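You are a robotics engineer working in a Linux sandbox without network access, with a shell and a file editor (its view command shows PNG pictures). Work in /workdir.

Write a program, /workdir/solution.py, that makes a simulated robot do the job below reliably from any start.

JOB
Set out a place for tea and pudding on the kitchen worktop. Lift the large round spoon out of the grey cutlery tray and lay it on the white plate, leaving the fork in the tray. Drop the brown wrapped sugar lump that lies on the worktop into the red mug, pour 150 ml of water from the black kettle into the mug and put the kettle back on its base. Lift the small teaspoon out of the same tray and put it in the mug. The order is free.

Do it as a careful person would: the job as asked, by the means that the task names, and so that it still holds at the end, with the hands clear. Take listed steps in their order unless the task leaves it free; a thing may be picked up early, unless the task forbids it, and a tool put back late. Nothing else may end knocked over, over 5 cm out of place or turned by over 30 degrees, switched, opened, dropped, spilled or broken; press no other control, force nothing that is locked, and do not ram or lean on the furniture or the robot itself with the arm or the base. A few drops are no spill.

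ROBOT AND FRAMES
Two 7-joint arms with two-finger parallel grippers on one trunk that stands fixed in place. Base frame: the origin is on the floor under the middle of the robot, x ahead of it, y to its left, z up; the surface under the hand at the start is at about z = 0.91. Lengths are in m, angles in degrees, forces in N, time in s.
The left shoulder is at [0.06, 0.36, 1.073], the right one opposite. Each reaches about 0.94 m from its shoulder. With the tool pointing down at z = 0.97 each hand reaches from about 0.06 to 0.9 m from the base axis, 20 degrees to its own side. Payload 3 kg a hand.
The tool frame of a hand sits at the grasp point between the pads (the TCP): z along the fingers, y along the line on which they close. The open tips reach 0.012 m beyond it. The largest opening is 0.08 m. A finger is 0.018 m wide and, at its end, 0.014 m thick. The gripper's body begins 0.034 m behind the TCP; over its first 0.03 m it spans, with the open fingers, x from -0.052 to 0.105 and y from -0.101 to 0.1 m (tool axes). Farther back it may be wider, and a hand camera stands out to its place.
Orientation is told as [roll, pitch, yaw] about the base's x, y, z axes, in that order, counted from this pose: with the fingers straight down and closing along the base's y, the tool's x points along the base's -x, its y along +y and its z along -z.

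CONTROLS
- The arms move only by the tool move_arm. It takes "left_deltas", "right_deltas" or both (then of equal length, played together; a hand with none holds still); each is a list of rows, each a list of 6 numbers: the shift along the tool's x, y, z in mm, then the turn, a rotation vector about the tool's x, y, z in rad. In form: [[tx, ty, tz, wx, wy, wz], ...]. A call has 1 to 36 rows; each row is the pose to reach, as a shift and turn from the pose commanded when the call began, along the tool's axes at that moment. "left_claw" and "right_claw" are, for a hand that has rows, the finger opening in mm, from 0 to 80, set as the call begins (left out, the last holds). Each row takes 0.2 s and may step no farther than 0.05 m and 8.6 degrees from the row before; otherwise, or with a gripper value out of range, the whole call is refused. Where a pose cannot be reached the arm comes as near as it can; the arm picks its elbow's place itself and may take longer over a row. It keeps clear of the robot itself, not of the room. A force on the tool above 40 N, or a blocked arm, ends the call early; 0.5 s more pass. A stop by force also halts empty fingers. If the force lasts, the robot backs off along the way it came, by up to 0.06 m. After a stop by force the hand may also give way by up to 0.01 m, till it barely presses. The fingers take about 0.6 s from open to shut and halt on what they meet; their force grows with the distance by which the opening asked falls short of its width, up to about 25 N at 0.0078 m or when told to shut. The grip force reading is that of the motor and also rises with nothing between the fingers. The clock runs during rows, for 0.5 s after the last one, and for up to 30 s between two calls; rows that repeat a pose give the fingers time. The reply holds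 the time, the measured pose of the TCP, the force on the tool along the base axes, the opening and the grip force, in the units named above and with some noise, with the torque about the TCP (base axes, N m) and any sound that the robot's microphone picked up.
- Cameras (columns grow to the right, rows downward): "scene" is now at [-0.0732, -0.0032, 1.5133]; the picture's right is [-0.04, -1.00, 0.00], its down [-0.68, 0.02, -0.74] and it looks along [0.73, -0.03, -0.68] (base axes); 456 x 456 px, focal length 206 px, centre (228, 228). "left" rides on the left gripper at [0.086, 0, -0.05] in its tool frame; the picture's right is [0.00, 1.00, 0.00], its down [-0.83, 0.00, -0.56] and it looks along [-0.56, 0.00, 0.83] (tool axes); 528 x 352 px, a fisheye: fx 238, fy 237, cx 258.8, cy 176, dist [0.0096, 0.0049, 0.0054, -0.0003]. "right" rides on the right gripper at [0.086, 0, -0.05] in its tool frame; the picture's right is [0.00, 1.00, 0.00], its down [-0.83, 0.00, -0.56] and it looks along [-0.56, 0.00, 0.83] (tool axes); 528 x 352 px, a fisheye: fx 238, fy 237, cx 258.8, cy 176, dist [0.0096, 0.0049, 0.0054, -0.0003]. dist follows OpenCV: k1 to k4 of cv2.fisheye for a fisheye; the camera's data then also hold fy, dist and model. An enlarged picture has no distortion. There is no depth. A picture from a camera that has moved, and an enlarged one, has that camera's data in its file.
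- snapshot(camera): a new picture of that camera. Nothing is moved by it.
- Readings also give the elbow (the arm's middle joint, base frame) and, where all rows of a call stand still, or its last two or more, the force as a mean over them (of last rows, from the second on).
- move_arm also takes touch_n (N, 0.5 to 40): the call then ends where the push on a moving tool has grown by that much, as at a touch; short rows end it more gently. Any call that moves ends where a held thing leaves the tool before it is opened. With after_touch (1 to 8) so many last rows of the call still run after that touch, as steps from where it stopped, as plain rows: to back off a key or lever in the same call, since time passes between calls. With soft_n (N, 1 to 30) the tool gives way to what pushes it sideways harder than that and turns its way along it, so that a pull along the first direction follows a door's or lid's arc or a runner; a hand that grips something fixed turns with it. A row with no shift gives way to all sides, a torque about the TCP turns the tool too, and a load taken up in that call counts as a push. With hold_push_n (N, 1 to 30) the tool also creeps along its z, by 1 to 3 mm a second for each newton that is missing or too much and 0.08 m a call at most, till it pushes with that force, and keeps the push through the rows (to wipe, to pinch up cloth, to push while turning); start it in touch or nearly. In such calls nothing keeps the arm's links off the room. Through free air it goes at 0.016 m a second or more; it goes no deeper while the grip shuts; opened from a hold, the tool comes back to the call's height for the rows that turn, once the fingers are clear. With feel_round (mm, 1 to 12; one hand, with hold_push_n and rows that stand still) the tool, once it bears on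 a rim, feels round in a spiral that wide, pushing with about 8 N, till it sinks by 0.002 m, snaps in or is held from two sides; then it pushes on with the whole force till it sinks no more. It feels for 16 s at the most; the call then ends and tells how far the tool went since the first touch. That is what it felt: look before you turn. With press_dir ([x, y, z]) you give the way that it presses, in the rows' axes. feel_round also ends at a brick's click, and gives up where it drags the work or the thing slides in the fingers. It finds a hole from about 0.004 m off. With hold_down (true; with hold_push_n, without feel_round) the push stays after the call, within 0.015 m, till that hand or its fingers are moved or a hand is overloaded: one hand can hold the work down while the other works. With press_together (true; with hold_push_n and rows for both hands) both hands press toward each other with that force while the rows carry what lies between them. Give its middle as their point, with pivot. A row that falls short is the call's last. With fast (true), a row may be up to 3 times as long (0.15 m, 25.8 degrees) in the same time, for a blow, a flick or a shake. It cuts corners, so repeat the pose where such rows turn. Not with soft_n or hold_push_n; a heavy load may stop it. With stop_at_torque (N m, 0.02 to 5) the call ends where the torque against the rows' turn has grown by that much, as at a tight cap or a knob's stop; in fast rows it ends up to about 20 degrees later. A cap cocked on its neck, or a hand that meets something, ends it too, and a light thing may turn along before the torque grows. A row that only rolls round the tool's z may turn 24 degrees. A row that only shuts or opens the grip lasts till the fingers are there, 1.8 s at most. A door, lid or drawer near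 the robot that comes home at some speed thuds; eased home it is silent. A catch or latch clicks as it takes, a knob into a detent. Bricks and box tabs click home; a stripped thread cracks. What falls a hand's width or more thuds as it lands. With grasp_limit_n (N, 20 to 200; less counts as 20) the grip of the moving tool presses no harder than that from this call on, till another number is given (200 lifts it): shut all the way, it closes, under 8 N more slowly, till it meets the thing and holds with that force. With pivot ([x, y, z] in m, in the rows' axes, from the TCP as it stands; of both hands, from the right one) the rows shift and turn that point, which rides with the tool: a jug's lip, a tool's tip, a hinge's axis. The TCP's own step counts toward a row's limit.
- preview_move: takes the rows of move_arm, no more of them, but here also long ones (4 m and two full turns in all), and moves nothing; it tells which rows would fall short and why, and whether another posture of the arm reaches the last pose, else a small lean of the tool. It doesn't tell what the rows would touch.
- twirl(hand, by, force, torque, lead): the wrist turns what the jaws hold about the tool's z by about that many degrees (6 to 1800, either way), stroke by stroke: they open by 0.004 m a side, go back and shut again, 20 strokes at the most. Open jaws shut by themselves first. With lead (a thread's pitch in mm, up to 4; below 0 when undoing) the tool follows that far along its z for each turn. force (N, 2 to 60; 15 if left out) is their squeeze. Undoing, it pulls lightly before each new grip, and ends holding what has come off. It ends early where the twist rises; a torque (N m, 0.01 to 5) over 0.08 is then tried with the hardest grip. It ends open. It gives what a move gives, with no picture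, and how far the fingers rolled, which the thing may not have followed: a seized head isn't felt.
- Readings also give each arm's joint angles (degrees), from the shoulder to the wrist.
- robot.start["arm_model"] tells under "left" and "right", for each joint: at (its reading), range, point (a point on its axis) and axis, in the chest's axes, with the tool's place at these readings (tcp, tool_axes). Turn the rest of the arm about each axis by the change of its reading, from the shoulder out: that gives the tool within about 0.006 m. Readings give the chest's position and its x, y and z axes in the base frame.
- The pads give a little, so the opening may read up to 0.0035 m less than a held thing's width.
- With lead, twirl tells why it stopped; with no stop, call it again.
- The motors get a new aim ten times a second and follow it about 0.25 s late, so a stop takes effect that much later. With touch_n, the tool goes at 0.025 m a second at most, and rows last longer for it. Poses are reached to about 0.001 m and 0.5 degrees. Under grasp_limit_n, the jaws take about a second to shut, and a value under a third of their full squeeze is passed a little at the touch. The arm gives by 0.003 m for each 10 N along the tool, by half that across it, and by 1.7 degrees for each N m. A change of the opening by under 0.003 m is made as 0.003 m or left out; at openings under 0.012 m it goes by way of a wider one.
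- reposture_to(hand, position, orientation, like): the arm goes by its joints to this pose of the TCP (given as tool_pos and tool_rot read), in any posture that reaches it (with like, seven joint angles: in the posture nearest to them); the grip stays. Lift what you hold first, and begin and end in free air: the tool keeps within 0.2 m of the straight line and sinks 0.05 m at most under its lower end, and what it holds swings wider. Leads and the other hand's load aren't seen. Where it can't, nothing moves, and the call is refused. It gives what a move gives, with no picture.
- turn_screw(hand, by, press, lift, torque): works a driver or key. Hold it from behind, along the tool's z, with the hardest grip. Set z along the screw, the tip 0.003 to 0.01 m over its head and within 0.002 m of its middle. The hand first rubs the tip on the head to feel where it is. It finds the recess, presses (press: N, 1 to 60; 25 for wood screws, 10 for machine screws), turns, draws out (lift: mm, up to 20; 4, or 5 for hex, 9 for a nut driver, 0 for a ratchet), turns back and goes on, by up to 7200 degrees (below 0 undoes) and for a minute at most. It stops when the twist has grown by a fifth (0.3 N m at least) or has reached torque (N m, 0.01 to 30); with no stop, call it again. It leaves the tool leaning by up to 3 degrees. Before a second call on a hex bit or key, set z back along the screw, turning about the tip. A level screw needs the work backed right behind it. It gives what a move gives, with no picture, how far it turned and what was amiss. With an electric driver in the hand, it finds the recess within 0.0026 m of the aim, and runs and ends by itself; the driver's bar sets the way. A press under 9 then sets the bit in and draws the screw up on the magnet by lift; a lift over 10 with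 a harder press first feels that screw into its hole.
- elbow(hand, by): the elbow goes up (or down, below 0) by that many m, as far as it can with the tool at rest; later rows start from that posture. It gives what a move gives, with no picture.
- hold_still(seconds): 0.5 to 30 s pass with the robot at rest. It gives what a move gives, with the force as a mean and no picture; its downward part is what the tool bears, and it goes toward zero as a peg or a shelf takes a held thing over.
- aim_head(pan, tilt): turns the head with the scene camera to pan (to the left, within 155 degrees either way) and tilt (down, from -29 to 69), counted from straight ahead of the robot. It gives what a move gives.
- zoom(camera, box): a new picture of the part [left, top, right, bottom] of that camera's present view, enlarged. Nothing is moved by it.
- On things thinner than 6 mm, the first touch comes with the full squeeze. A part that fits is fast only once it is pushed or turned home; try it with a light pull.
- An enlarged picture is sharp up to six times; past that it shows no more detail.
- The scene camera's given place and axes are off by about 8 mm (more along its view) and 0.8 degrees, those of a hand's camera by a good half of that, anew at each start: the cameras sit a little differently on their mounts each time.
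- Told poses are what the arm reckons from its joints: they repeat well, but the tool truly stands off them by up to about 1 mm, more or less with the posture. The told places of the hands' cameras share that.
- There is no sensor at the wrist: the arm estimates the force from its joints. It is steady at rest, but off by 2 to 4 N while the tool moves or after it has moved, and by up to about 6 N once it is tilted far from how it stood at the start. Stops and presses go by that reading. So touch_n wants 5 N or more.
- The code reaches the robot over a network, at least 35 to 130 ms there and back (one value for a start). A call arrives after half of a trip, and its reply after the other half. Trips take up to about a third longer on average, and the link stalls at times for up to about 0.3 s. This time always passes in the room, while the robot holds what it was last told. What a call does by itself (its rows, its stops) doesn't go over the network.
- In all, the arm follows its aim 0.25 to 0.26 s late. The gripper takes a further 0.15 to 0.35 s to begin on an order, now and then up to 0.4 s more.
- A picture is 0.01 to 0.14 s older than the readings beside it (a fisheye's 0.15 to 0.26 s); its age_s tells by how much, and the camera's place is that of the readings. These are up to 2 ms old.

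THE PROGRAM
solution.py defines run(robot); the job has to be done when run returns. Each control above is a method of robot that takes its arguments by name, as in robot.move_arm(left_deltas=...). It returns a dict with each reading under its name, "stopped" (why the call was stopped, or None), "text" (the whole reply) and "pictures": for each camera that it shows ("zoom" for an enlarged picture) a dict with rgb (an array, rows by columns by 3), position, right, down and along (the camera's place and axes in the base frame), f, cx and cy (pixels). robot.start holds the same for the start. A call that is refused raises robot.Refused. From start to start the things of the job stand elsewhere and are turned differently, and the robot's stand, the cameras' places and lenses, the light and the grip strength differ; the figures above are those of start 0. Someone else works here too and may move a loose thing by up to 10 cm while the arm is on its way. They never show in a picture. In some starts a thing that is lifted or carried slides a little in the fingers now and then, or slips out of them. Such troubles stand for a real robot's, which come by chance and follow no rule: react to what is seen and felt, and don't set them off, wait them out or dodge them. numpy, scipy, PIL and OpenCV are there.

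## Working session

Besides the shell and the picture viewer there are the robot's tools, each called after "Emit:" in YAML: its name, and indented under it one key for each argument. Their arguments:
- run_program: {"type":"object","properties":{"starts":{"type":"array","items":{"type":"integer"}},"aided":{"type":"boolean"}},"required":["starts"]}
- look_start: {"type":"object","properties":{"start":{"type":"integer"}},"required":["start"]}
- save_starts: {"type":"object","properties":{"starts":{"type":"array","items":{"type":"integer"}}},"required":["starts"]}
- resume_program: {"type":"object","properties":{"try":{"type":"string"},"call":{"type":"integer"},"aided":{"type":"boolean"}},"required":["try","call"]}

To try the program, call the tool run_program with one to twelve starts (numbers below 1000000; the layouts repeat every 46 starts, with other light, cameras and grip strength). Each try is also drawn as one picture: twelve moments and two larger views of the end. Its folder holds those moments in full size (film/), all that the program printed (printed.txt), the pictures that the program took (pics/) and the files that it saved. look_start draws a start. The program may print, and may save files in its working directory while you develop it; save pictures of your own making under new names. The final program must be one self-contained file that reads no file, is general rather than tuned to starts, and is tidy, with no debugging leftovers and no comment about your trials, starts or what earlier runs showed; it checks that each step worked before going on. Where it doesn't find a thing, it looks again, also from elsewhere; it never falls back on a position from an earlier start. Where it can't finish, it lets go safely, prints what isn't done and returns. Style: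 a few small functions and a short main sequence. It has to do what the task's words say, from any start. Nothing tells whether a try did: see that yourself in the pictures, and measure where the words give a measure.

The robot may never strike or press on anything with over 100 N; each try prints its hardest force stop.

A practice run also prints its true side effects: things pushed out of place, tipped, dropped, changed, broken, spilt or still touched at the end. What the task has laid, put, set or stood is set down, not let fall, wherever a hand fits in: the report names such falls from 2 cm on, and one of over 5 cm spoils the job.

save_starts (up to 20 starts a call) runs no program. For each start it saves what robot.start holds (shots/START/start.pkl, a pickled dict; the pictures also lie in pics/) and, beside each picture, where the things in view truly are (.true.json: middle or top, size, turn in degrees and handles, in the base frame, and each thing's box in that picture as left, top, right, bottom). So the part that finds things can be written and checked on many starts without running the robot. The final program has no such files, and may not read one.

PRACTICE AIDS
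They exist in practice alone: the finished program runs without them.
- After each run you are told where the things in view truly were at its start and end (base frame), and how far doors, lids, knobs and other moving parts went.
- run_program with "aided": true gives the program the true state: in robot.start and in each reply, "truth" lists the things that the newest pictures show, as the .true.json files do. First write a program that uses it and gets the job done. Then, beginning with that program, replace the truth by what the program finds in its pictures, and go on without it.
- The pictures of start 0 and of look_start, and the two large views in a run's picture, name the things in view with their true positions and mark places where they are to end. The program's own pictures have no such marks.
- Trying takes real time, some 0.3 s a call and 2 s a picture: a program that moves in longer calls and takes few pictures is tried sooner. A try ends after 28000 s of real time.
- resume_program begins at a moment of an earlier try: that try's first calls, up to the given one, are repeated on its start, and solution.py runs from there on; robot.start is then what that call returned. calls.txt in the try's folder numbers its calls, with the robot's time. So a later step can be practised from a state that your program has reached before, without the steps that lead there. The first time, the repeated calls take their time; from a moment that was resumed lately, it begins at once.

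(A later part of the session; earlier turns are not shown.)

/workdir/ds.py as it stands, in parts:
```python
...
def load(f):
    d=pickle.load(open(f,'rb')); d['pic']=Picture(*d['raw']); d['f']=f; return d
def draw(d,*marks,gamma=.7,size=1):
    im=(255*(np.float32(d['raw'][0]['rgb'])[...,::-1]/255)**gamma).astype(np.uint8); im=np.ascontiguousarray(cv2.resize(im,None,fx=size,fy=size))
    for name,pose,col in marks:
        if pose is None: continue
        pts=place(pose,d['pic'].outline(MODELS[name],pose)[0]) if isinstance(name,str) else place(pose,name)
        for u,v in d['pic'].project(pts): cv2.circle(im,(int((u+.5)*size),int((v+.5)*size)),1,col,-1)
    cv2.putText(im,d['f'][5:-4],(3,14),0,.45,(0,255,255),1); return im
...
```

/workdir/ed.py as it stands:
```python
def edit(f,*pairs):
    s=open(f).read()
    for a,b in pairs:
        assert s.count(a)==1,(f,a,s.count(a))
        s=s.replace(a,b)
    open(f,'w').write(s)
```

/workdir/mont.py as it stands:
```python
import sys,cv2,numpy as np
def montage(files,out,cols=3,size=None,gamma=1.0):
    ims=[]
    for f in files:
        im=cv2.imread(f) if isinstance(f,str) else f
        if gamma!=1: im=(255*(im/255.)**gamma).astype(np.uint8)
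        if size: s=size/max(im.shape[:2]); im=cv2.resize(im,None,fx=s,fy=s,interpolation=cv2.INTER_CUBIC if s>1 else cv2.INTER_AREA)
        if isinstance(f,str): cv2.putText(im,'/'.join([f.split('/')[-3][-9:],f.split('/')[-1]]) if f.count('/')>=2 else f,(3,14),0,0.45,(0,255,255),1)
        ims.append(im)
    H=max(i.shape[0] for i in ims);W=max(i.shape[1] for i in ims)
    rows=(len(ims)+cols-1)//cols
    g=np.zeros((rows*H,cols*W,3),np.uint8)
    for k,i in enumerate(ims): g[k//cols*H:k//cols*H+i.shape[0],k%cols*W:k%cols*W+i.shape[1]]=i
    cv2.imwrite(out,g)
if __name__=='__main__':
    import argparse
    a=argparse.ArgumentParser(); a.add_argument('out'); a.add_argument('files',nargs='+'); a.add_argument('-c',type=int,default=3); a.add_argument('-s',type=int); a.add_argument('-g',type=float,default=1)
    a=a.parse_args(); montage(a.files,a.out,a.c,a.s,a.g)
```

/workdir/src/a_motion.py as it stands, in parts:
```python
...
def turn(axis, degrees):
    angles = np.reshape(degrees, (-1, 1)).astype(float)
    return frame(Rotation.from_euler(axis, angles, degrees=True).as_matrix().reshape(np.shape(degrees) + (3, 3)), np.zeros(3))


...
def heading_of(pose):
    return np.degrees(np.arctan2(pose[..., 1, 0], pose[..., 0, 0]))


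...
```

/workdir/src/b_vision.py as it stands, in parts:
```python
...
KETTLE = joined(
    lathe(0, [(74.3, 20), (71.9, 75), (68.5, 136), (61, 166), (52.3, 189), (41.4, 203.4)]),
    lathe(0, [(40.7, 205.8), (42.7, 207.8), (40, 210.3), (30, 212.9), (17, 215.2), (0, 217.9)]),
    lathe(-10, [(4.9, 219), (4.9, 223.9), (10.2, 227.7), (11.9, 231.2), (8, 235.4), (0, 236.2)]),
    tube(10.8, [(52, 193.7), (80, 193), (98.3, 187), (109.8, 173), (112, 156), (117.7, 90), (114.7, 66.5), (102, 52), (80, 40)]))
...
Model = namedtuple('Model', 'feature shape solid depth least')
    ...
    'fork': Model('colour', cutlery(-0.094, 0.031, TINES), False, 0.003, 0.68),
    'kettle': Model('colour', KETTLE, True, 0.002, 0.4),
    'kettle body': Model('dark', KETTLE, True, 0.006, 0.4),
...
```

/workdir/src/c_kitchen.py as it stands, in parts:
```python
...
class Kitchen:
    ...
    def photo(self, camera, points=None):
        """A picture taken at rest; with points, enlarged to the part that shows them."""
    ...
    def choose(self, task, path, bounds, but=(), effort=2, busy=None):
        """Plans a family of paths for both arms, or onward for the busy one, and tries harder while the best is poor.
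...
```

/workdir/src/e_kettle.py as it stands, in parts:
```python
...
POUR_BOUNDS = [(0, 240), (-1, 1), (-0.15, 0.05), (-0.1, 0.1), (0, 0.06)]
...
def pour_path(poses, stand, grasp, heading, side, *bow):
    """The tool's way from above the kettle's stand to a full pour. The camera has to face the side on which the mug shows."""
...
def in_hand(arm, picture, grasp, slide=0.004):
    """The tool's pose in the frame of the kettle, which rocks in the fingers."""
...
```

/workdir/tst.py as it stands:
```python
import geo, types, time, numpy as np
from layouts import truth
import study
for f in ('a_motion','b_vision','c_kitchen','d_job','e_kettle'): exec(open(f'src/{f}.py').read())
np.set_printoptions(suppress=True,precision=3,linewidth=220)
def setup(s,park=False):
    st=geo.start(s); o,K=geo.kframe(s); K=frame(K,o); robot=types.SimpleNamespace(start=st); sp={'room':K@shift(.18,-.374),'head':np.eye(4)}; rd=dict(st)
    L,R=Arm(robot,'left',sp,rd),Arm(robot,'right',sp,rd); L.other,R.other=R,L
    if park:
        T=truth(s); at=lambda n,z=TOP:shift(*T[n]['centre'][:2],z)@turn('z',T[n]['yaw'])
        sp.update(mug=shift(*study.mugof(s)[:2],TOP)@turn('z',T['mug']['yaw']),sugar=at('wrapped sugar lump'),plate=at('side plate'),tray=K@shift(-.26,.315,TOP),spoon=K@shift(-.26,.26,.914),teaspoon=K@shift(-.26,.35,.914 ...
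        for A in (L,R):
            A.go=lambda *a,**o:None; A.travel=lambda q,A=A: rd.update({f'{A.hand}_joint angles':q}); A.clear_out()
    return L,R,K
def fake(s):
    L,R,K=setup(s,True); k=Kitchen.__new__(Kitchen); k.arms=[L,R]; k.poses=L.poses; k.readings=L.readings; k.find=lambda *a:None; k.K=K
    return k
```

```bash
cd /workdir; cat src/e_kettle.py src/f_main.py; cat src/devtools.py
```

```text
# ---------------------------------------------------------------- the kettle (its x points to the handle)

VOLUME = 150                                     # ml
LIP = np.array([-0.06, 0, 0.196])                # where the water leaves
BAR = shift(0.1115, 0, 0.159)                    # the point of the handle at which it hangs in the shut fingers
HULL = np.concatenate([ring(radius, z)[0][::5] for radius, z in ((0.076, 0), (0.074, 0.075), (0.071, 0.15), (0.052, 0.208))]
                      + [[(-0.009, 0, 0.242), (0.056, -0.098, 0.022)]])
POUR_BOUNDS = [(0, 240), (-1, 1), (-0.15, 0.05), (-0.1, 0.1), (0, 0.06)]


def pinch(lean, aside, dip, flip):
    """The tool's pose on the upper bend of the handle."""
    bend = shift(0.079, 0, 0.16) @ tool(180, lean) @ shift(z=-0.033)
    return bend @ turn('x', aside) @ turn('y', dip) @ turn('z', 180 * (flip > 0)) @ shift(z=-0.003)


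def hanging(aside):
    """The tool's pose with the fingers shut round the handle's bar."""
    return BAR @ tool(180 - aside, 90, 180) @ shift(z=0.0183)


def rocked(grasp):
    """The same once the kettle is tipped, and has sunk against the fingers."""
    return BAR @ turn('y', -11) @ inv(BAR) @ grasp


def reaching(aside):
    """The same before the fingers shut."""
    return shift(0.001, 0, -0.009) @ hanging(aside) @ shift(z=0.003)


def pouring(mug, heading, tilt, side=0):
    """The kettle's pose with its lip over the mug, or to one side of that."""
    back, up = np.interp(tilt, [45, 62], [0.05, 0.008]), np.interp(tilt, [45, 60, 70, 85], [0.12, 0.07, 0.044, 0.029])
    aside = 0.065 * np.sign(side) + 0.045 * side
    return shift(*spot(mug)) @ turn('z', heading) @ shift(back, aside, RIM + up) @ turn('y', -tilt) @ shift(*-LIP)


def swing(stand, over, bow):
    """The kettle's poses from above its stand to a tilted pose; it tilts late."""
    start, end = (spot(pose @ shift(*LIP)) for pose in (shift(z=0.05) @ stand, over))
    change = wrap(heading_of(over) - heading_of(stand))
    return [frame(np.eye(3), start + (end - start) * share + np.stack(bow, -1) * np.sin(np.pi * share))
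            @ turn('z', heading_of(stand) + change * share) @ turn('y', -45 * share ** 2) @ shift(*-LIP) for share in np.linspace(0, 1, 10)]


def pour_path(poses, stand, grasp, heading, side, *bow):
    """The tool's way from above the kettle's stand to a full pour. The camera has to face the side on which the mug shows."""
    way = [pose @ grasp for pose in swing(stand, pouring(poses['mug'], heading, 45), bow)]
    way += [pouring(poses['mug'], heading, tilt, side * out) @ rocked(grasp)
            for tilt, out in ((56, 0.01), (67, 1), (78, 0), (80, 1), (90, 0), (102, 0), (94, 1))]
    averted = np.maximum(np.sign(side) * grasp[..., 1, 2] - 0.15, 0)
    return Path(way, 2 * averted + (1 - np.abs(side)) / 5, {0: place(inv(grasp), HULL), 10: place(inv(rocked(grasp)), HULL)})


def lift_path(poses, stand, aside, *values):
    onward, start = pour_path(poses, stand, hanging(aside), *values), stand @ reaching(aside)
    return Path([start @ shift(z=-0.07), start] + onward.poses, onward.cost + (aside / 90) ** 2,
                {0: fingers(40), **{stop + 2: load for stop, load in onward.loads.items()}})


def azimuth(poses):
    """Where the handle points, counted from the back wall round by the front."""
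    return (heading_of(poses['kettle']) - heading_of(poses['room'])) % 360


def on_base(poses, azimuth):
    return shift(*spot(poses['kettle'])) @ turn('z', heading_of(poses['room']) + azimuth)


def find_kettle(kitchen):
    """Measures the standing kettle from two sides."""
    if 'kettle' not in kitchen.poses:
        raise Failed('the kettle is not seen')
    pose = kitchen.poses['kettle']
    pictures = [kitchen.view(spot(pose) + (0, 0, 0.13), sorted((0, 2 * wish)), (65, 85), (0.25, 0.32), wish) for wish in (-35, 35)]
    pose, _ = fit(pictures, 'kettle body', pose, (0.025, 0.025), depth=0.008)
    pose, _ = best(fit(pictures, 'kettle', pose @ turn('z', angle), (0.008, 0.008, 0, 3)) for angle in range(-20, 21, 5))
    kitchen.poses['kettle'], score = fit(pictures, 'kettle', pose, (0.002, 0.002, 0, 2))
    if score < 0.55:
        del kitchen.poses['kettle']
        raise Failed('the kettle is not where it was')
    kitchen.poses.setdefault('base', pose)


def stroke(kitchen, by):
    """Pinches the handle and turns the kettle on its base by up to that much."""
    poses = kitchen.poses

    def path(part, *values):
        turning = [on_base(poses, azimuth(poses) + part * share) @ pinch(*values) for share in np.linspace(0, 1, 9)]
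        return Path([turning[0] @ shift(z=-0.06), *turning, turning[-1] @ shift(z=-0.05)],
                    np.abs(by - part) / 300 + (values[1] / 150) ** 2 + (values[2] / 100) ** 2, {0: fingers(48)})

    bounds = [sorted((np.clip(by, -15, 15), np.clip(by, -110, 110))), (15, 75), (-65, 65), (-25, 25), (-1, 1)]
    values, q, arm = kitchen.choose('turn the kettle', path, bounds, ['kettle handle'])
    _, start, *turning, _ = path(*values).poses
    arm.travel(q)
    arm.grip(48)
    arm.go(start, step=0.008, touch_n=12)
    if not 0.015 < arm.grip(0) < 0.035:
        raise Failed('the fingers missed the handle')
    arm.go(*turning, step=0.008, swing=4)
    poses['kettle'] = on_base(poses, azimuth(poses) + values[0])
    release(arm, 48, 0.05)


def turn_kettle(kitchen):
    """Turns the handle to where an arm can lift the kettle and pour."""
    poses = kitchen.poses
    find_kettle(kitchen)
    (wanted, *_), *_ = kitchen.choose('pour', lambda turned, *values: lift_path(poses, on_base(poses, turned), *values),
                                      [(90, 300), (-30, 30)] + POUR_BOUNDS, ['kettle'], 3)
    while abs(wanted - azimuth(poses)) > 5:
        stroke(kitchen, wanted - azimuth(poses))
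    find_kettle(kitchen)


def in_hand(arm, picture, grasp, slide=0.004):
    """The tool's pose in the frame of the kettle, which rocks in the fingers."""
    pose = arm.pose @ shift(z=-0.0183) @ frame(grasp[:3, :3].T, (0, 0, 0)) @ inv(BAR)
    for reach, depth in (((0.002, 0.002, slide, 13, 12, 8), 0.005), ((0.002, 0.002, 0.002, 2, 2, 2), 0.002)):
        pose, score = fit([picture], 'kettle', pose, reach, BAR, depth, 2000)
    if score < MODELS['kettle'].least:
        raise Failed('the kettle does not hang in the fingers')
    return inv(pose) @ arm.pose


def seize_kettle(kitchen):
    """Shuts the fingers round the handle of the standing kettle. Gives the arm and its grasp."""
    poses = kitchen.poses
    (aside, *_), q, arm = kitchen.choose('lift the kettle', lambda *values: lift_path(poses, poses['kettle'], *values),
                                         [(-30, 30)] + POUR_BOUNDS, ['kettle'])
    arm.travel(q)
    arm.grip(40)
    arm.go(poses['kettle'] @ reaching(aside), step=0.008, touch_n=12)
    if arm.grip(0) > 0.006:
        raise Failed('the fingers do not shut round the handle')
    arm.go(poses['kettle'] @ shift(z=-0.005) @ hanging(aside), step=0.002)
    return arm, in_hand(arm, kitchen.photo(arm.hand), hanging(aside), 0.007)


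def water(picture, mug):
    """How much (ml) the mug holds, from the height at which its inner wall turns bluish."""
    heights, eye = np.arange(0.006, 0.08, 0.0005), spot(picture.camera)
    wall = place(mug, ring(0.0346, 0)[0][:, None] + heights[:, None] * (0, 0, 1))
    mouth = wall + (eye - wall) * (TOP + RIM - wall[..., 2:]) / (eye[2] - wall[..., 2:])
    r, g, b = np.moveaxis(picture.sample(picture.rgb + 1, wall), -1, 0)
    shown = np.linalg.norm((mouth - spot(mug))[..., :2], axis=-1) < 0.033
    blue = np.where(shown & (g > 0.5 * np.nanpercentile(g[shown], 90)), np.log(b / r), np.nan)
    steps = np.clip(blue[:, :-6] - blue[:, 6:], -0.15, 0.15)
    counts = np.isfinite(steps).sum(0)
    steps = ndimage.gaussian_filter1d(np.nansum(steps, 0) / (counts + 4), 1)
    log('water', heights[steps.argmax() + 3] * 1000, steps.max(), counts[[10, 40, 80]])
    if counts[heights[3:-3] > 0.03].min() < 4:
        raise Failed('the inside of the mug is hidden')
    return (heights[steps.argmax() + 3] - 0.007) * 3760 if steps.max() > 0.03 else 0


def pour(kitchen, arm, grasp, heading, side):
    """Tips the kettle a little farther each time, and in between swings it aside to read the mug's level."""
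    poses, tipped, tilt = kitchen.poses, rocked(grasp), 75

    def aim(tilt, side=0, rest=0):
        stray = place(tipped @ inv(grasp), [LIP])[0] - LIP
        arm.go(pouring(poses['mug'], heading, tilt, side) @ shift(*-stray) @ tipped, step=0.012, swing=2.5, rest=rest)

    while tilt < 105:
        aim(tilt - 8, side)
        picture = kitchen.photo(arm.hand)
        if not kitchen.stays(picture, 'mug'):
            raise Failed('the mug has been moved')
        grasp = in_hand(arm, picture, grasp)
        picture = kitchen.photo(arm.hand, place(poses['mug'], ring(0.05, RIM)[0]))
        mug, _ = fit([picture], 'mug', poses['mug'], (0.008, 0.008))
        kitchen.volume = water(picture, fit([picture], 'mug', mug, (0.001, 0.001), depth=0.001)[0])
        log('tilt', tilt, 'volume', kitchen.volume)
        if kitchen.volume > VOLUME - 6:
            return
        aim(tilt - 8)
        tilt += np.clip((VOLUME - 5 - kitchen.volume) / 42, 0.1, 3.5)
        aim(tilt, rest=24)
        aim(tilt - 8, rest=5)
    raise Failed('the kettle is empty')


def set_kettle_down(kitchen, arm, grasp, seat):
    """Lowers the kettle onto its base until it stands there as it did before, and lets go."""
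    for _ in range(3):
        for _ in range(2):
            grasp = in_hand(arm, kitchen.photo(arm.hand), grasp)
            arm.go(shift(z=0.015) @ seat @ grasp, step=0.005, swing=2)
        arm.go(shift(z=-0.005) @ seat @ grasp, step=0.002)
        stands = arm.pose @ inv(in_hand(arm, kitchen.photo(arm.hand), grasp, 0.007))
        log('stands', spot(inv(seat) @ stands) * 1000, np.degrees(rotvec(seat, stands)))
        if np.linalg.norm(spot(stands) - spot(seat)) < 0.009:
            break
        arm.go(shift(z=0.02) @ arm.pose, step=0.004)
    arm.go(shift(z=-0.004) @ arm.pose)
    release(arm, 40, 0.07)


def pour_water(kitchen):
    poses = kitchen.poses
    turn_kettle(kitchen)
    arm, grasp = seize_kettle(kitchen)
    seat = arm.pose @ inv(grasp)
    arm.go(shift(z=0.055) @ arm.pose, step=0.004)
    way = [arm.pose]
    try:
        grasp = in_hand(arm, kitchen.photo(arm.hand), grasp)
        values, *_ = kitchen.choose('carry the kettle on', lambda *values: pour_path(poses, poses['kettle'], grasp, *values),
                                    POUR_BOUNDS, ['kettle'], busy=arm)
        way = pour_path(poses, poses['kettle'], grasp, *values).poses[:10]
        arm.go(*way, step=0.02, swing=3)
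        pour(kitchen, arm, grasp, *values[:2])
    finally:
        arm.go(*way[::-1], step=0.02, swing=3)
        set_kettle_down(kitchen, arm, grasp, seat)


def water_poured(kitchen):
    """Tells whether the level last read was right, and the kettle stands on its base."""
    if kitchen.volume > VOLUME - 10:
        find_kettle(kitchen)
        return apart(kitchen.poses['kettle'], kitchen.poses['base']) < 0.02


# ---------------------------------------------------------------- the job

def let_go(kitchen):
    """Puts what a hand holds back the way it came, and gets the hands clear."""
    for arm in kitchen.arms:
        if not arm.parked:
            if arm.trail and arm.read('width') > 0.001:
                arm.move(*arm.trail[::-1], step=0.01, touch_n=10)
            arm.grip(np.clip(1000 * arm.read('width') + 20, 30, 80))
            arm.move(arm.pose @ shift(z=-0.05), step=0.01, touch_n=10)


def safely(kitchen, *actions):
    """Gives what the last of the actions gives. Where one fails, it says why and lets go."""
    try:
        return [action(kitchen) for action in actions][-1]
    except Failed as trouble:
        print(trouble)
        let_go(kitchen)


def attempt(kitchen, step, check):
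    """Takes a step from a fresh survey until it is seen to have worked. Tells whether it has."""
    for _ in range(4):
        safely(kitchen, Kitchen.survey, step)
        if safely(kitchen, check):
            return True


STEPS = [(fetch_mug, mug_at_goal), (pour_water, water_poured), (drop_sugar, sugar_in_mug),
         (stand_teaspoon, teaspoon_in_mug), (return_mug, mug_at_goal), (lay_spoon, spoon_on_plate)]


def run(robot):
    kitchen = Kitchen(robot)
    for step, check in STEPS:
        if not attempt(kitchen, step, check):
            print('not done:', step.__name__.replace('_', ' '))
    safely(kitchen, Kitchen.survey)


# ================================================================ DEV ONLY
import sys, time, pickle; sys.path.insert(0,'/workdir')
import dev, geo
np.set_printoptions(suppress=True,precision=1,linewidth=220)
DEV={'T':{},'k':None,'n':0,'t0':time.time()}
def log(*a):
    k=DEV['k']; print('[%d %.0f %.0f]'%(DEV['n'],k.readings['t'] if k else 0,time.time()-DEV['t0']),*[round(float(x),3) if isinstance(x,(float,np.floating)) else x for x in a],file=LOG,flush=True)
LOG=open('log.txt','w'); CHEAT=False
_print=print
def print(*a,**o):
    if 'file' not in o: log('PRINT',*a)
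    _print(*a,**o)
class Spy:
    def __init__(s,r): s.r=r; s.start=r.start; s.Refused=r.Refused; s.up(r.start)
    def up(s,r):
        if r.get('truth'):
            DEV['last']=r['truth']
            for t in r['truth']:
                old=DEV['T'].get(t['name'])
                if 'centre' in t: DEV['T'][t['name']]=t
                if old and 'centre' in t and 'centre' in old and t['name'] in ('mug','side plate','spoon tray','kettle base','fork','spoon','teaspoon','wrapped sugar lump') and np.linalg.norm(np.subtract(old['centre'],t['centre']))>.004:
                    w=[(r.get(h+'_width',1),np.linalg.norm(np.subtract(r.get(h+'_tool_pos',[9]*3),t['centre']))) for h in ('left','right')]
                    if not any(a<.025 and b<.1 for a,b in w): log('MOVED',t['name'],old['centre'],t['centre'],old.get('yaw'),t.get('yaw'),'tool at',min(b for a,b in w))
            kk=dev.kettle_true(r['truth'])
            if kk is not None: DEV['kettle']=frame(kk[1],kk[0])
    def __getattr__(s,n):
        def f(**a):
            DEV['n']+=1
            try: r=getattr(s.r,n)(**a)
            except s.r.Refused as e: log('REFUSED',n,e,a if n!='move_arm' else ''); raise
            s.up(r)
            if r.get('stopped') and 'touch_n' not in a: log('STOP',n,r['stopped'][:150])
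            if n in ('reposture_to','move_arm') and hasattr(DEV['k'],'arms') and 'room' in DEV['k'].poses:
                h=a.get('hand') or ('left' if 'left_deltas' in a else 'right'); A=DEV['k'].arms[h=='right']; q=np.array(r[h+'_joint angles'])
                if n=='reposture_to': want=np.array(a['like'])
                else:
                    want=A.q
                    for d in a[h+'_deltas']: want=A.solve(A.pose@frame(Rotation.from_rotvec(d[3:]).as_matrix(),np.array(d[:3])/1000),want,3)[0]
                gap=A.clearance(q,A.load,['kettle','mug'])[0]
                if np.linalg.norm(A.balls(q)-A.balls(want),axis=1).max()>.03 or gap<0.003 or (r.get('stopped') and 'touch_n' not in a): log('DEVIATES',n,h,'from',A.q,'want',want,'got',q,'gap',gap)
            for l in r.get('text','').split('\n'):
                if 'sound' in l.lower() or 'short' in l: log('TEXT',l[:200])
            return r
        return f
def true_pose(name):
    T=DEV['T']; name=name.split()[0]
    if name=='kettle' and T.get(name,{}).get('tilt',0)>1: return DEV.get('kettle')
    t=T.get({'sugar':'wrapped sugar lump','plate':'side plate','tray':'spoon tray'}.get(name,name))
    if t is None: return None
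    p=shift(*t['centre'][:2],t['foot_top_z'][0])@turn('z',t['yaw'])
    return p@shift(-.0195) if name=='mug' else p@shift(-.029) if name=='kettle' else p@turn('z',-90) if name=='tray' else p
def off(name,pose):
    g=true_pose(name)
    if g is None: return ''
    d=inv(g)@pose; return 'err %s rot %s'%(spot(d)*1000,np.degrees(rotvec(np.eye(4),d)))
def wrap_(owner,name,after):
    old=owner[name] if isinstance(owner,dict) else getattr(owner,name)
    def f(*a,**o):
        t=time.time(); r=old(*a,**o); after(r,time.time()-t,*a,**o); return r
    f.__name__=name
    if isinstance(owner,dict): owner[name]=f
    else: setattr(owner,name,f)
G=globals()
_init=Kitchen.__init__
RESUME=None
def init(k,robot):
    DEV['k']=k; k.readings={'t':0}
    if not RESUME: return _init(k,Spy(robot))
    import glob
    k.robot,k.readings,k.poses,k.volume,k.corrections=Spy(robot),dict(robot.start),{},0,{}
    for f in sorted(glob.glob('/workdir/runs/%s/d*.pkl'%RESUME[0])):
        d=pickle.load(open(f,'rb')); k.corrections[d['camera']]=d['raw'][1]
        if int(f.split('/d')[-1].split('_')[0])<=RESUME[1]: P=d['poses']
    k.poses.update(P)
    l,r=k.arms=[Arm(k.robot,h,k.poses,k.readings) for h in ('left','right')]; l.other,r.other=r,l
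Kitchen.__init__=init
_scan=scan
def scan(*a): r=_scan(*a); DEV['scan']=DEV.get('scan',[])+[round(float(r[1]),2)]; return r
_fit=fit
def fit(*a,**o): r=_fit(*a,**o); DEV['fit']=round(float(r[1]),2); return r
_P=Picture.__init__
def P_init(s,data,correction=np.eye(4)): _P(s,data,correction); s.raw=({a:b for a,b in data.items()},correction)
Picture.__init__=P_init
def dump(pic,what,**more):
    k=DEV['k']; T={n:true_pose(n) for n in ('mug','sugar','plate','tray','spoon','teaspoon','fork','kettle')}
    pickle.dump(dict(raw=pic.raw,what=what,true=T,seen=[t['name'] for t in DEV.get('last',[])],poses=dict(k.poses),tools={a.hand:a.pose for a in k.arms},**more),open('d%03d_%s.pkl'%(DEV['n'],what),'wb'))
wrap_(Kitchen,'photo',lambda r,t,k,c,*a:dump(r,sys._getframe(2).f_code.co_name,camera=c))
_sees=Kitchen.sees
def sees(k,p,n,*a,**o):
    r=_sees(k,p,n,*a,**o); log('sees',n,r,DEV.pop('scan',None),off(n,k.poses[n]) if r else '')
    if CHEAT and true_pose(n) is not None: k.poses[n]=true_pose(n); return True
    return r
Kitchen.sees=sees
wrap_(Kitchen,'survey',lambda r,t,k:log('survey',DEV.pop('scan',None),*[n+' '+(off(n,k.poses[n])[4:].split(' rot')[0] if n in k.poses else 'NONE') for n in ('plate','tray','sugar','mug','kettle')]))
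def cheat(r,t,k):
    for n in ('plate','tray','sugar','mug','kettle'):
        if CHEAT and true_pose(n) is not None: k.poses[n]=true_pose(n)
wrap_(Kitchen,'survey',cheat)
wrap_(Arm,'plan',lambda r,t,*a,**o:DEV.setdefault('merits',[]).append(round(float(r[0]),2)))
def _ch(r,t,k,task,*a,**o):
    m=DEV.pop('merits')
    if max(m)<1.2 or 'view' not in task: log('choose',task,r[2].hand,m,r[0].round(2).tolist(),'%.0fs'%t)
wrap_(Kitchen,'choose',_ch)
wrap_(Arm,'grip',lambda r,t,a,o:o or log('grip',a.hand,r))
wrap_(Arm,'touch',lambda r,t,a,p:log('touch',r,'short by',(spot(a.pose)-spot(p))*1000,'z',spot(a.pose)[2]))
wrap_(G,'find_kettle',lambda r,t,k:log('kettle',DEV['fit'],off('kettle',k.poses['kettle']),'z',spot(k.poses['kettle'])[2],'base',DEV['T'].get('kettle base',{}).get('centre'),'true',spot(DEV.get('kettle',np.eye(4)))*1000))
def _ih(r,t,arm,p,g,*a):
    k=DEV.get('kettle'); s=''
    if k is not None: s='true tilt %s'%np.degrees([np.arctan2(k[2,0],k[2,2]),np.arcsin(k[2,1])])
    if k is not None and true_pose('mug') is not None: s+=' lip %s'%((place(k,[LIP])[0]-spot(true_pose('mug')))*1000)
    b=DEV['T'].get('kettle base',{}).get('centre')
    if k is not None and b and np.linalg.norm(spot(k)-b)<.1: s+=' on base %s'%((spot(k)-b)*1000)
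    log('in hand',DEV['fit'],'tcp',spot(r)*1000,'dir',np.degrees([np.arctan2(r[1,2],-r[0,2]),np.arcsin(r[2,2]),np.arcsin(r[2,1])]),off('kettle',arm.pose@inv(r)),s)
wrap_(G,'in_hand',_ih)
_stays=Kitchen.stays
def stays(k,p,n):
    DEV.pop('scan',None); r=_stays(k,p,n); sc=DEV.pop('scan'); log('stays',n,r,max(sc[:len(sc)//2]),max(sc[len(sc)//2:])); return r
Kitchen.stays=stays
wrap_(G,'attempt',lambda r,t,k,s,c:log('=== DONE' if r else '=== FAILED',s.__name__,'real %.0fs'%t))
```

```bash
cd /workdir; cat dry.py; cat ds.py; cat ed.py
```

```text
exec(open('tst.py').read().split("if __name__")[0])
import sys, traceback
exec(open('src/f_main.py').read())
def log(*a): pass
class Fake:
    Refused=KeyError
    def __init__(s,k): s.k=k; s.n=0; s.dist=0; s.worst=1; s.w=0
    def put(s,A,q):
        P=A.forward(q); h=A.hand
        return {'stopped':None,f'{h}_joint angles':q,f'{h}_tool_pos':spot(P),f'{h}_tool_rot':Rotation.from_matrix((P@tool(0))[:3,:3]).as_euler('xyz',degrees=True)}
    def reposture_to(s,hand,position,orientation,like):
        A=s.k.arms[hand=='right']; s.n+=1; s.dist+=np.abs(A.q-like).max()
        s.worst=min(s.worst,A.clearance(np.linspace(A.q,like,20),A.load)[0].min()); return s.put(A,np.array(like))
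    def move_arm(s,**a):
        h='left' if 'left_deltas' in a else 'right'; A=s.k.arms[h=='right']; q=A.q
        for d in a[h+'_deltas']:
            q,m=A.solve(A.pose@frame(Rotation.from_rotvec(d[3:]).as_matrix(),np.array(d[:3])/1000),q,5)
            g=A.clearance(q,A.load,['kettle','mug'])[0]
            if m>.003 or g<0: OUT.append(f'!{sys._getframe(3).f_code.co_name} miss {m:.3f} gap {g:.3f}')
        r=s.put(A,q)
        if h+'_claw' in a:
            c=a[h+'_claw']; r[h+'_width']=c/1000 if c else {'stroke':.022,'seize_kettle':0}.get(sys._getframe(2).f_code.co_name,.01)
        return r
def sees(k,p,name,near=None,reach=0): return True
Kitchen.sees=sees; Kitchen.stays=sees
class Pic:
    features={'brown':0,'red':0}
    def sample(s,f,p):
        r=np.ones(p.shape[:-1]); n=sys._getframe(1).f_code.co_name
        if n=='teaspoon_in_mug' and K_.tea is not None:
            i=int((K_.tea-heading_of(K_.poses['mug']))%360//2); r=np.roll(np.r_[np.zeros((6,3)),r[6:]],i-3,0)
        return r
Kitchen.photo=lambda *a:Pic()
def survey(k):
    for a in k.arms: a.park()
Kitchen.survey=survey
fit=lambda p,n,pose,*a,**o:(pose,1)
def in_hand(arm,p,g,slide=0):
    if sys._getframe(1).f_code.co_name=='pour_water': return BAR@turn('z',YAW)@inv(BAR)@g
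    return rocked(K_.g) if sys._getframe(1).f_code.co_name=='pour' else g
_pour=pour
def pour(k,arm,g,*a): k.g=g; _pour(k,arm,g,*a)
water=lambda *a: max(0,27*(sys._getframe(1).f_locals['tilt']-90))
_rel=release
def release(arm,*a):
    n=sys._getframe(1).f_code.co_name
    if n=='stand_teaspoon': K_.tea=np.degrees(np.arctan2(-arm.pose[1,2],-arm.pose[0,2]))
    if n=='lay_spoon': K_.laid=1
    _rel(arm,*a)
locate=lambda *a:(K_.poses['plate'],K_.laid)
def log(*a):
    if a[0]=='pour plan': OUT.append('pour:%.2f'%a[1])
_ch=Kitchen.choose
def choose(k,*a,**o):
    M[:]=[]; r=_ch(k,*a,**o); n=a[0].replace('the ','').replace('handle ','').replace(' kettle','').replace(' ','_')
    if max(M)<1.25 or len(M)>2 or n in('pour','turn','lift'): OUT.append(f"{n}:{r[2].hand[0]}{max(M):.2f}{'+'*((len(M)-1)//2)}")
    return r
M=[]; _pl=Arm.plan
def plan(*a,**o): r=_pl(*a,**o); M.append(r[0]); return r
Arm.plan=plan
Kitchen.choose=choose
_rt=Arm.route; RT=[]
def route(A,g,sh):
    t=time.time()
    try: r=_rt(A,g,sh)
    except Failed:
        OUT.append(f'ROUTE {A.hand} {A.q.round().tolist()} {g.round().tolist()} {np.array(A.clearance(np.array([A.q,g]),A.load)).round(3).tolist()}'); raise
    RT.append(time.time()-t); return r
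Arm.route=route
_print=print
def print(*a,**o): OUT.append('<<'+' '.join(map(str,a))+'>>')
STEPS=eval(sys.argv[2]) if len(sys.argv)>2 else STEPS
for s in eval(sys.argv[1]):
    OUT=[]; RT[:]=[0]; t=time.time(); L,R,K=setup(s,True); P=L.poses; del P['base']
    K_=k=Kitchen.__new__(Kitchen); k.arms=[L,R]; k.poses=P; k.readings=L.readings; k.robot=Fake(k); k.tea=None; k.volume=0; k.laid=0; YAW=RNG.uniform(-10,10)
    for A in (L,R): A.robot=k.robot; del A.go, A.travel; A.note(k.robot.put(A,A.rest))
    _K=Kitchen; Kitchen=type('K',(),{'__new__':lambda c,r:k,'find':_K.find,'survey':survey})
    try: run(None)
    except Exception: OUT.append(traceback.format_exc()[-600:])
    Kitchen=_K
    _print(s,*dict.fromkeys(OUT),f'| legs {k.robot.n} {k.robot.dist:.0f} worst {k.robot.worst:.3f} {time.time()-t:.0f}s route {sum(RT):.0f} max {max(RT):.1f}',flush=True)
import glob,pickle,sys,time,numpy as np,cv2
from mont import montage
for f in ('a_motion','b_vision','c_kitchen','d_job','e_kettle'): exec(open(f'src/{f}.py').read())
np.set_printoptions(suppress=True,precision=1,linewidth=220)
def load(f):
    d=pickle.load(open(f,'rb')); d['pic']=Picture(*d['raw']); d['f']=f; return d
def draw(d,*marks,gamma=.7,size=1):
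    im=(255*(np.float32(d['raw'][0]['rgb'])[...,::-1]/255)**gamma).astype(np.uint8); im=np.ascontiguousarray(cv2.resize(im,None,fx=size,fy=size))
    for name,pose,col in marks:
        if pose is None: continue
        pts=place(pose,d['pic'].outline(MODELS[name],pose)[0]) if isinstance(name,str) else place(pose,name)
        for u,v in d['pic'].project(pts): cv2.circle(im,(int((u+.5)*size),int((v+.5)*size)),1,col,-1)
    cv2.putText(im,d['f'][5:-4],(3,14),0,.45,(0,255,255),1); return im
def err(a,b):
    d=inv(b)@a; return spot(d)*1000,np.degrees(rotvec(np.eye(4),d))
def edit(f,*pairs):
    s=open(f).read()
    for a,b in pairs:
        assert s.count(a)==1,(f,a,s.count(a))
        s=s.replace(a,b)
    open(f,'w').write(s)
```

```bash
cd /workdir; ls runs | tail -22; ls runs/027_start3/*.pkl | head -80; grep -E "tilt|water" runs/027_start3/log.txt | cut -c1-200 | head -60
```

```text
023_start0
023_start3
024_start0
024_start3
025_start0
025_start3
026_start12
026_start156
026_start16
026_start17
026_start29
026_start36
026_start6
026_start64
027_start0
027_start3
028_start0
029_start3
030_start3
031_start3
032_start3
033_start3
runs/027_start3/d012_survey.pkl
runs/027_start3/d018_view.pkl
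runs/027_start3/d021_view.pkl
runs/027_start3/d026_take.pkl
runs/027_start3/d029_take.pkl
runs/027_start3/d034_bring.pkl
runs/027_start3/d040_view.pkl
runs/027_start3/d048_survey.pkl
runs/027_start3/d052_view.pkl
runs/027_start3/d061_view.pkl
runs/027_start3/d089_view.pkl
runs/027_start3/d097_view.pkl
runs/027_start3/d105_seize_kettle.pkl
runs/027_start3/d108_pour_water.pkl
runs/027_start3/d112_pour.pkl
runs/027_start3/d115_pour.pkl
runs/027_start3/d118_pour.pkl
runs/027_start3/d123_pour.pkl
runs/027_start3/d126_pour.pkl
runs/027_start3/d129_pour.pkl
runs/027_start3/d134_pour.pkl
runs/027_start3/d137_pour.pkl
runs/027_start3/d140_pour.pkl
runs/027_start3/d145_pour.pkl
runs/027_start3/d148_pour.pkl
runs/027_start3/d151_pour.pkl
runs/027_start3/d156_pour.pkl
runs/027_start3/d159_pour.pkl
runs/027_start3/d162_pour.pkl
runs/027_start3/d167_pour.pkl
runs/027_start3/d170_pour.pkl
runs/027_start3/d173_pour.pkl
runs/027_start3/d178_pour.pkl
runs/027_start3/d181_pour.pkl
runs/027_start3/d184_pour.pkl
runs/027_start3/d189_pour.pkl
runs/027_start3/d192_pour.pkl
runs/027_start3/d195_pour.pkl
runs/027_start3/d200_pour.pkl
runs/027_start3/d203_pour.pkl
runs/027_start3/d206_pour.pkl
runs/027_start3/d211_pour.pkl
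runs/027_start3/d214_pour.pkl
runs/027_start3/d217_pour.pkl
runs/027_start3/d222_pour.pkl
runs/027_start3/d225_pour.pkl
runs/027_start3/d228_pour.pkl
runs/027_start3/d233_pour.pkl
runs/027_start3/d236_pour.pkl
runs/027_start3/d239_pour.pkl
runs/027_start3/d244_pour.pkl
runs/027_start3/d247_pour.pkl
runs/027_start3/d251_set_kettle_down.pkl
runs/027_start3/d254_set_kettle_down.pkl
runs/027_start3/d258_set_kettle_down.pkl
runs/027_start3/d269_survey.pkl
runs/027_start3/d275_view.pkl
runs/027_start3/d280_take.pkl
runs/027_start3/d283_take.pkl
runs/027_start3/d288_bring.pkl
runs/027_start3/d294_view.pkl
runs/027_start3/d301_survey.pkl
runs/027_start3/d305_view.pkl
runs/027_start3/d313_take.pkl
runs/027_start3/d316_take.pkl
runs/027_start3/d322_bring.pkl
runs/027_start3/d331_view.pkl
runs/027_start3/d337_survey.pkl
runs/027_start3/d343_view.pkl
runs/027_start3/d353_survey.pkl
runs/027_start3/d359_view.pkl
runs/027_start3/d365_take.pkl
runs/027_start3/d368_take.pkl
runs/027_start3/d373_bring.pkl
runs/027_start3/d380_view.pkl
runs/027_start3/d389_survey.pkl
runs/027_start3/d393_view.pkl
runs/027_start3/d397_view.pkl
runs/027_start3/d402_take.pkl
runs/027_start3/d405_take.pkl
[105 233 275] in hand 0.57 tcp [ 96.2  -0.9 151.9] dir [-3.8  0.8  0.1] err [-0.4 -0.3  0.3] rot [-0.2 -0.8 -0.3] true tilt [0.1 0.1] lip [377.   64.6 211.9] on base [ 1.3 -1.9  5. ]
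[108 240 288] in hand 0.57 tcp [ 97.1  -1.  155.1] dir [-4.3  3.   0.3] err [4.7 1.1 2. ] rot [ 0.  -3.4 -0.6] true tilt [1.  0.3] lip [375.   63.4 257.7] on base [-3.7 -2.7 51.8]
[112 255 314] in hand 0.44 tcp [ 93.3  -0.4 155.8] dir [-4.6 -8.5 -1. ] err [ 2.5 -0.8  2. ] rot [ 0.2 -0.6  0.3] true tilt [53.7  1.3] lip [-90.2 -66.5 205.4]
[115 260 320] water 33.5 0.005 [14 16 18]
[115 260 320] tilt 62 volume 0
[123 278 348] in hand 0.44 tcp [ 92.6  -0.7 157.3] dir [ -4.7 -10.3  -0.8] err [ 0.9 -0.5  1.4] rot [0.3 0.3 0.2] true tilt [55.5  0.5] lip [-95.5 -61.2 171.7]
[126 283 354] water 7.5 0.004 [11 16 20]
[126 283 354] tilt 65.488 volume 0
[134 301 382] in hand 0.45 tcp [ 91.3  -1.  159.3] dir [ -4.8 -12.1  -0.6] err [-1.6 -1.   1.5] rot [0.  1.6 0.4] true tilt [58.3  0.5] lip [-90.7 -67.2 158.3]
[137 305 389] water 28.0 0.003 [12 18 21]
[137 305 389] tilt 68.977 volume 0
[145 323 417] in hand 0.44 tcp [ 90.9  -0.9 159.3] dir [ -5.  -12.7  -0.4] err [-1.7 -0.9  1.4] rot [-0.   1.7  0.3] true tilt [61.2  0.6] lip [-88.1 -68.9 148.8]
[148 328 424] water 24.5 0.002 [16 20 21]
[148 328 424] tilt 72.465 volume 0
[156 346 459] in hand 0.45 tcp [ 92.1  -0.4 156. ] dir [ -5.2 -11.1  -0.4] err [ 1.9 -0.9  1.7] rot [ 0.1 -0.   0.1] true tilt [64.9  0.7] lip [-89.4 -67.1 138.1]
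[159 350 466] water 7.5 0.004 [15 18 21]
[159 350 466] tilt 75.953 volume 0
[167 367 510] in hand 0.44 tcp [ 93.   -0.8 153. ] dir [ -5.  -10.    0.3] err [ 4.8 -2.7  2.3] rot [-0.7 -1.4  0.1] true tilt [68.1  0.9] lip [-89.2 -67.2 135.1]
[170 371 517] water 33.5 0.003 [16 19 22]
[170 371 517] tilt 79.442 volume 0
[178 389 565] in hand 0.45 tcp [ 92.9  -0.6 153. ] dir [-5.2 -9.8  0.3] err [ 6.  -2.2  2.2] rot [-0.5 -1.7 -0. ] true tilt [71.5  0.9] lip [-88.4 -66.6 134.7]
[181 394 572] water 23.5 0.003 [17 19 22]
[181 394 572] tilt 82.93 volume 0
[189 411 627] in hand 0.44 tcp [ 91.2  -0.5 156.7] dir [ -5.4 -12.   -0.7] err [ 1.3 -0.2  2. ] rot [0.4 0.6 0.1] true tilt [74.9  0.9] lip [-88.9 -67.4 131.9]
[192 416 634] water 39.5 0.003 [12 19 22]
[192 416 634] tilt 86.419 volume 0
[200 434 694] in hand 0.43 tcp [ 92.3  -1.1 156.5] dir [ -5.2 -12.1  -0.8] err [-0.1 -0.2  2.7] rot [0.4 0.6 0.5] true tilt [78.   1.4] lip [-90.4 -66.9 125.6]
[203 437 705] water 13.5 0.004 [11 20 21]
[203 437 705] tilt 89.907 volume 0
[211 454 812] in hand 0.43 tcp [ 91.9  -0.6 158.8] dir [ -5.7 -14.2   0.3] err [-4.3 -3.3  3. ] rot [-1.   2.4 -0. ] true tilt [81.5  1.3] lip [-90.3 -66.  125.1]
[214 458 826] water 27.0 0.1 [19 20 22]
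[214 458 826] tilt 93.395 volume 80.85
[222 476 928] in hand 0.43 tcp [ 92.7  -0.6 156.4] dir [ -5.6 -12.6  -0.5] err [-0.3 -0.9  2.6] rot [-0.   0.6  0. ] true tilt [82.9  1.3] lip [-89.8 -62.8 122.3]
[225 480 937] water 39.5 0.103 [19 20 21]
[225 480 937] tilt 95.003 volume 128.975
[233 497 1006] in hand 0.43 tcp [ 92.1  -0.7 158.3] dir [ -5.6 -14.    0.2] err [-2.9 -2.9  2.5] rot [-0.8  1.7 -0.2] true tilt [83.2  1.3] lip [-90.9 -65.9 125. ]
[236 502 1014] water 43.5 0.099 [19 19 21]
[236 502 1014] tilt 95.492 volume 144.375
[244 519 1081] in hand 0.43 tcp [ 93.6  -0.2 156.6] dir [ -5.6 -13.1  -0.3] err [-2.1 -1.6  2.6] rot [-0.2  1.  -0. ] true tilt [83.8  1.7] lip [-91.8 -64.3 123. ]
[247 524 1092] water 48.0 0.101 [19 20 21]
[247 524 1092] tilt 95.742 volume 161.7
[251 535 1110] in hand 0.58 tcp [ 96.5  -1.8 157.6] dir [-6.3  0.6 -1.6] err [1.6 1.6 0.2] rot [ 0.4 -1.9 -0.2] true tilt [-3.3  1.2] lip [367.3  59.8 266.2] on base [ 3.  -9.3 56.1]
[254 541 1119] in hand 0.57 tcp [ 96.2  -2.2 157.1] dir [-6.1  0.9 -1.7] err [-0.2  1.8  3.1] rot [ 0.5 -0.8  0.1] true tilt [-1.4  0.1] lip [375.4  65.4 229.6] on base [ 4.7 -1.4 21.2]
[258 548 1130] in hand 0.56 tcp [ 95.6  -2.7 155.5] dir [-5.9  2.  -1.8] err [6.  2.1 0.2] rot [ 0.6 -3.2  0.3] true tilt [-1.5 -0.3] lip [373.9  64.1 215.1] on base [ 3.8 -0.6  6.7]
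[261 556 1135] === DONE pour_water real 1019s
```

```bash
cd /workdir; export OMP_NUM_THREADS=1 OPENBLAS_NUM_THREADS=1; cat > g1.py <<'E'
from ds import *
ims=[]
for n in (145,189,244,247):
    d=load(f'runs/027_start3/d{n}_pour.pkl'); im=draw(d,('mug',d['poses']['mug'],(0,255,0))); ims.append(cv2.resize(im,(528,352)))
montage(ims,'mine/g1.png',2)
E
python3 -W ignore g1.py; tail -n 4 mine/dry_?.txt
```

```text
==> mine/dry_a.txt <==
18 pour:r1.53 turn:r1.39 turn:r1.57 lift:r1.50 | legs 100 3785 worst 0.033 62s route 6 max 1.4
20 pour:r1.52 turn:r1.47 lift:r1.53 sugar:l1.21 | legs 88 3427 worst 0.020 53s route 5 max 0.7
22 pour:r1.55 turn:r1.33 turn:l1.56 lift:r1.51 | legs 75 2742 worst 0.029 45s route 1 max 0.1
24 pour:r1.54 turn:r1.35 turn:r1.57 lift:r1.53 | legs 64 2399 worst 0.035 43s route 1 max 0.2

==> mine/dry_b.txt <==
13 pour:r1.42 turn:r1.18++ turn:r1.56 lift:r1.41 | legs 73 2763 worst 0.029 74s route 2 max 0.2
15 pour:r1.46 turn:r1.24 turn:l1.54 lift:r1.42 | legs 82 3306 worst 0.034 55s route 1 max 0.2
17 pour:r1.46 turn:r1.23+ turn:r1.56 lift:r1.42 mug:r1.13++ | legs 81 3294 worst 0.025 78s route 1 max 0.2
19 pour:r1.47 turn:r1.39 turn:r1.56 lift:r1.51 !set_kettle_down miss 0.005 gap 0.058 !set_kettle_down miss 0.008 gap 0.054 !set_kettle_down miss 0.010 gap 0.049 !set_kettle_down miss 0.016 gap 0.051 !set_kettle_down miss 0.019 gap 0.033 !set_kettle_down miss 0.006 gap 0.041 !set_kettle_down miss 0.011 gap 0.040 !set_kettle_down miss 0.020 gap 0.046 !set_kettle_down miss 0.003 gap 0.035 !set_kettle_down miss 0.005 gap 0.033 !set_kettle_down miss 0.006 gap 0.032 !set_kettle_down miss 0.007 gap 0.030 !set_kettle_down miss 0.008 gap 0.028 !set_kettle_down miss 0.010 gap 0.026 !set_kettle_down miss 0.011 gap 0.024 !set_kettle_down miss 0.013 gap 0.025 !set_kettle_down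 miss 0.017 gap 0.013 !set_kettle_down miss 0.020 gap 0.021 !set_kettle_down miss 0.006 gap 0.034 !set_kettle_down miss 0.011 gap 0.033 !set_kettle_down miss 0.017 gap 0.034 !set_kettle_down miss 0.006 gap 0.031 !set_kettle_down miss 0.010 gap 0.030 !set_kettle_down miss 0.016 gap 0.031 !set_kettle_down miss 0.004 gap 0.022 !set_kettle_down miss 0.005 gap 0.021 !set_kettle_down miss 0.006 gap 0.019 !set_kettle_down miss 0.008 gap 0.017 !set_kettle_down miss 0.009 gap 0.016 !set_kettle_down miss 0.010 gap 0.014 !set_kettle_down miss 0.012 gap 0.012 !set_kettle_down miss 0.013 gap 0.011 !set_kettle_down miss 0.017 gap 0.009 !set_kettle_down miss 0.006 gap 0.027 !set_kettle_down miss 0.010 gap 0.027 !set_kettle_down miss 0.017 gap 0.027 !set_kettle_down miss 0.016 gap 0.027 !set_kettle_down miss 0.004 gap 0.020 !set_kettle_down miss 0.005 gap 0.018 !set_kettle_down miss 0.006 gap 0.017 !set_kettle_down miss 0.008 gap 0.015 !set_kettle_down miss 0.009 gap 0.014 !set_kettle_down miss 0.010 gap 0.013 !set_kettle_down miss 0.012 gap 0.011 !set_kettle_down miss 0.013 gap 0.010 <<no arm can carry the kettle on>> !safely miss 0.003 gap 0.019 !safely miss 0.004 gap 0.020 !safely miss 0.006 gap 0.018 pour:r1.53 turn:l1.54 lift:r1.53 | legs 108 4371 worst 0.018 88s route 7 max 0.9
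```

View /workdir/mine/g1.png

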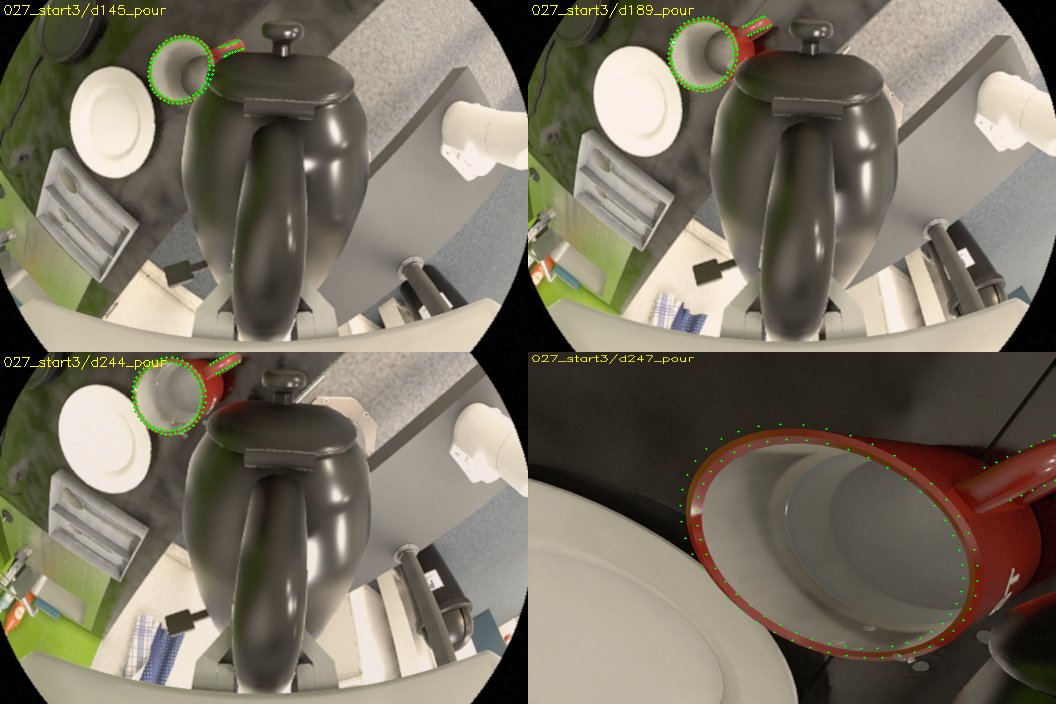

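```bash
cd /workdir; export OMP_NUM_THREADS=1 OPENBLAS_NUM_THREADS=1; python3 - <<'E'
from ed import edit
edit('src/e_kettle.py',
("""        grasp = in_hand(arm, kitchen.photo(arm.hand), grasp)
        values, *_ = kitchen.choose('carry the kettle on', lambda *values: pour_path(poses, poses['kettle'], grasp, *values),
                                    POUR_BOUNDS, ['kettle'], busy=arm)
        way = pour_path(poses, poses['kettle'], grasp, *values).poses[:10]
""","""        grasp = in_hand(arm, kitchen.photo(arm.hand), grasp)
        seat = seat @ turn('z', heading_of(inv(seat) @ arm.pose @ inv(grasp)))
        values, *_ = kitchen.choose('carry the kettle on', lambda *values: pour_path(poses, seat, grasp, *values),
                                    POUR_BOUNDS, ['kettle'], busy=arm)
        way = pour_path(poses, seat, grasp, *values).poses[:10]
"""))
edit('src/b_vision.py',("'kettle': Model('colour', KETTLE, True, 0.002, 0.4)","'kettle': Model('colour', KETTLE, True, 0.002, 0.28)"))
E
grep -h "in hand" runs/02[3-8]*/log.txt | awk '{print $6}' | sort | uniq -c; cat tst.py | head -40
```

```text
      2 0.42
      5 0.43
      5 0.44
      3 0.45
      1 0.49
      3 0.5
      6 0.51
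      1 0.56
      3 0.57
      1 0.58
     48 tcp
import geo, types, time, numpy as np
from layouts import truth
import study
for f in ('a_motion','b_vision','c_kitchen','d_job','e_kettle'): exec(open(f'src/{f}.py').read())
np.set_printoptions(suppress=True,precision=3,linewidth=220)
def setup(s,park=False):
    st=geo.start(s); o,K=geo.kframe(s); K=frame(K,o); robot=types.SimpleNamespace(start=st); sp={'room':K@shift(.18,-.374),'head':np.eye(4)}; rd=dict(st)
    L,R=Arm(robot,'left',sp,rd),Arm(robot,'right',sp,rd); L.other,R.other=R,L
    if park:
        T=truth(s); at=lambda n,z=TOP:shift(*T[n]['centre'][:2],z)@turn('z',T[n]['yaw'])
        sp.update(mug=shift(*study.mugof(s)[:2],TOP)@turn('z',T['mug']['yaw']),sugar=at('wrapped sugar lump'),plate=at('side plate'),tray=K@shift(-.26,.315,TOP),spoon=K@shift(-.26,.26,.914),teaspoon=K@shift(-.26,.35,.914),kettle=K@shift(z=SEAT)@turn('z',-78),base=K@shift(z=SEAT))
        for A in (L,R):
            A.go=lambda *a,**o:None; A.travel=lambda q,A=A: rd.update({f'{A.hand}_joint angles':q}); A.clear_out()
    return L,R,K
def fake(s):
    L,R,K=setup(s,True); k=Kitchen.__new__(Kitchen); k.arms=[L,R]; k.poses=L.poses; k.readings=L.readings; k.find=lambda *a:None; k.K=K
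    return k
```

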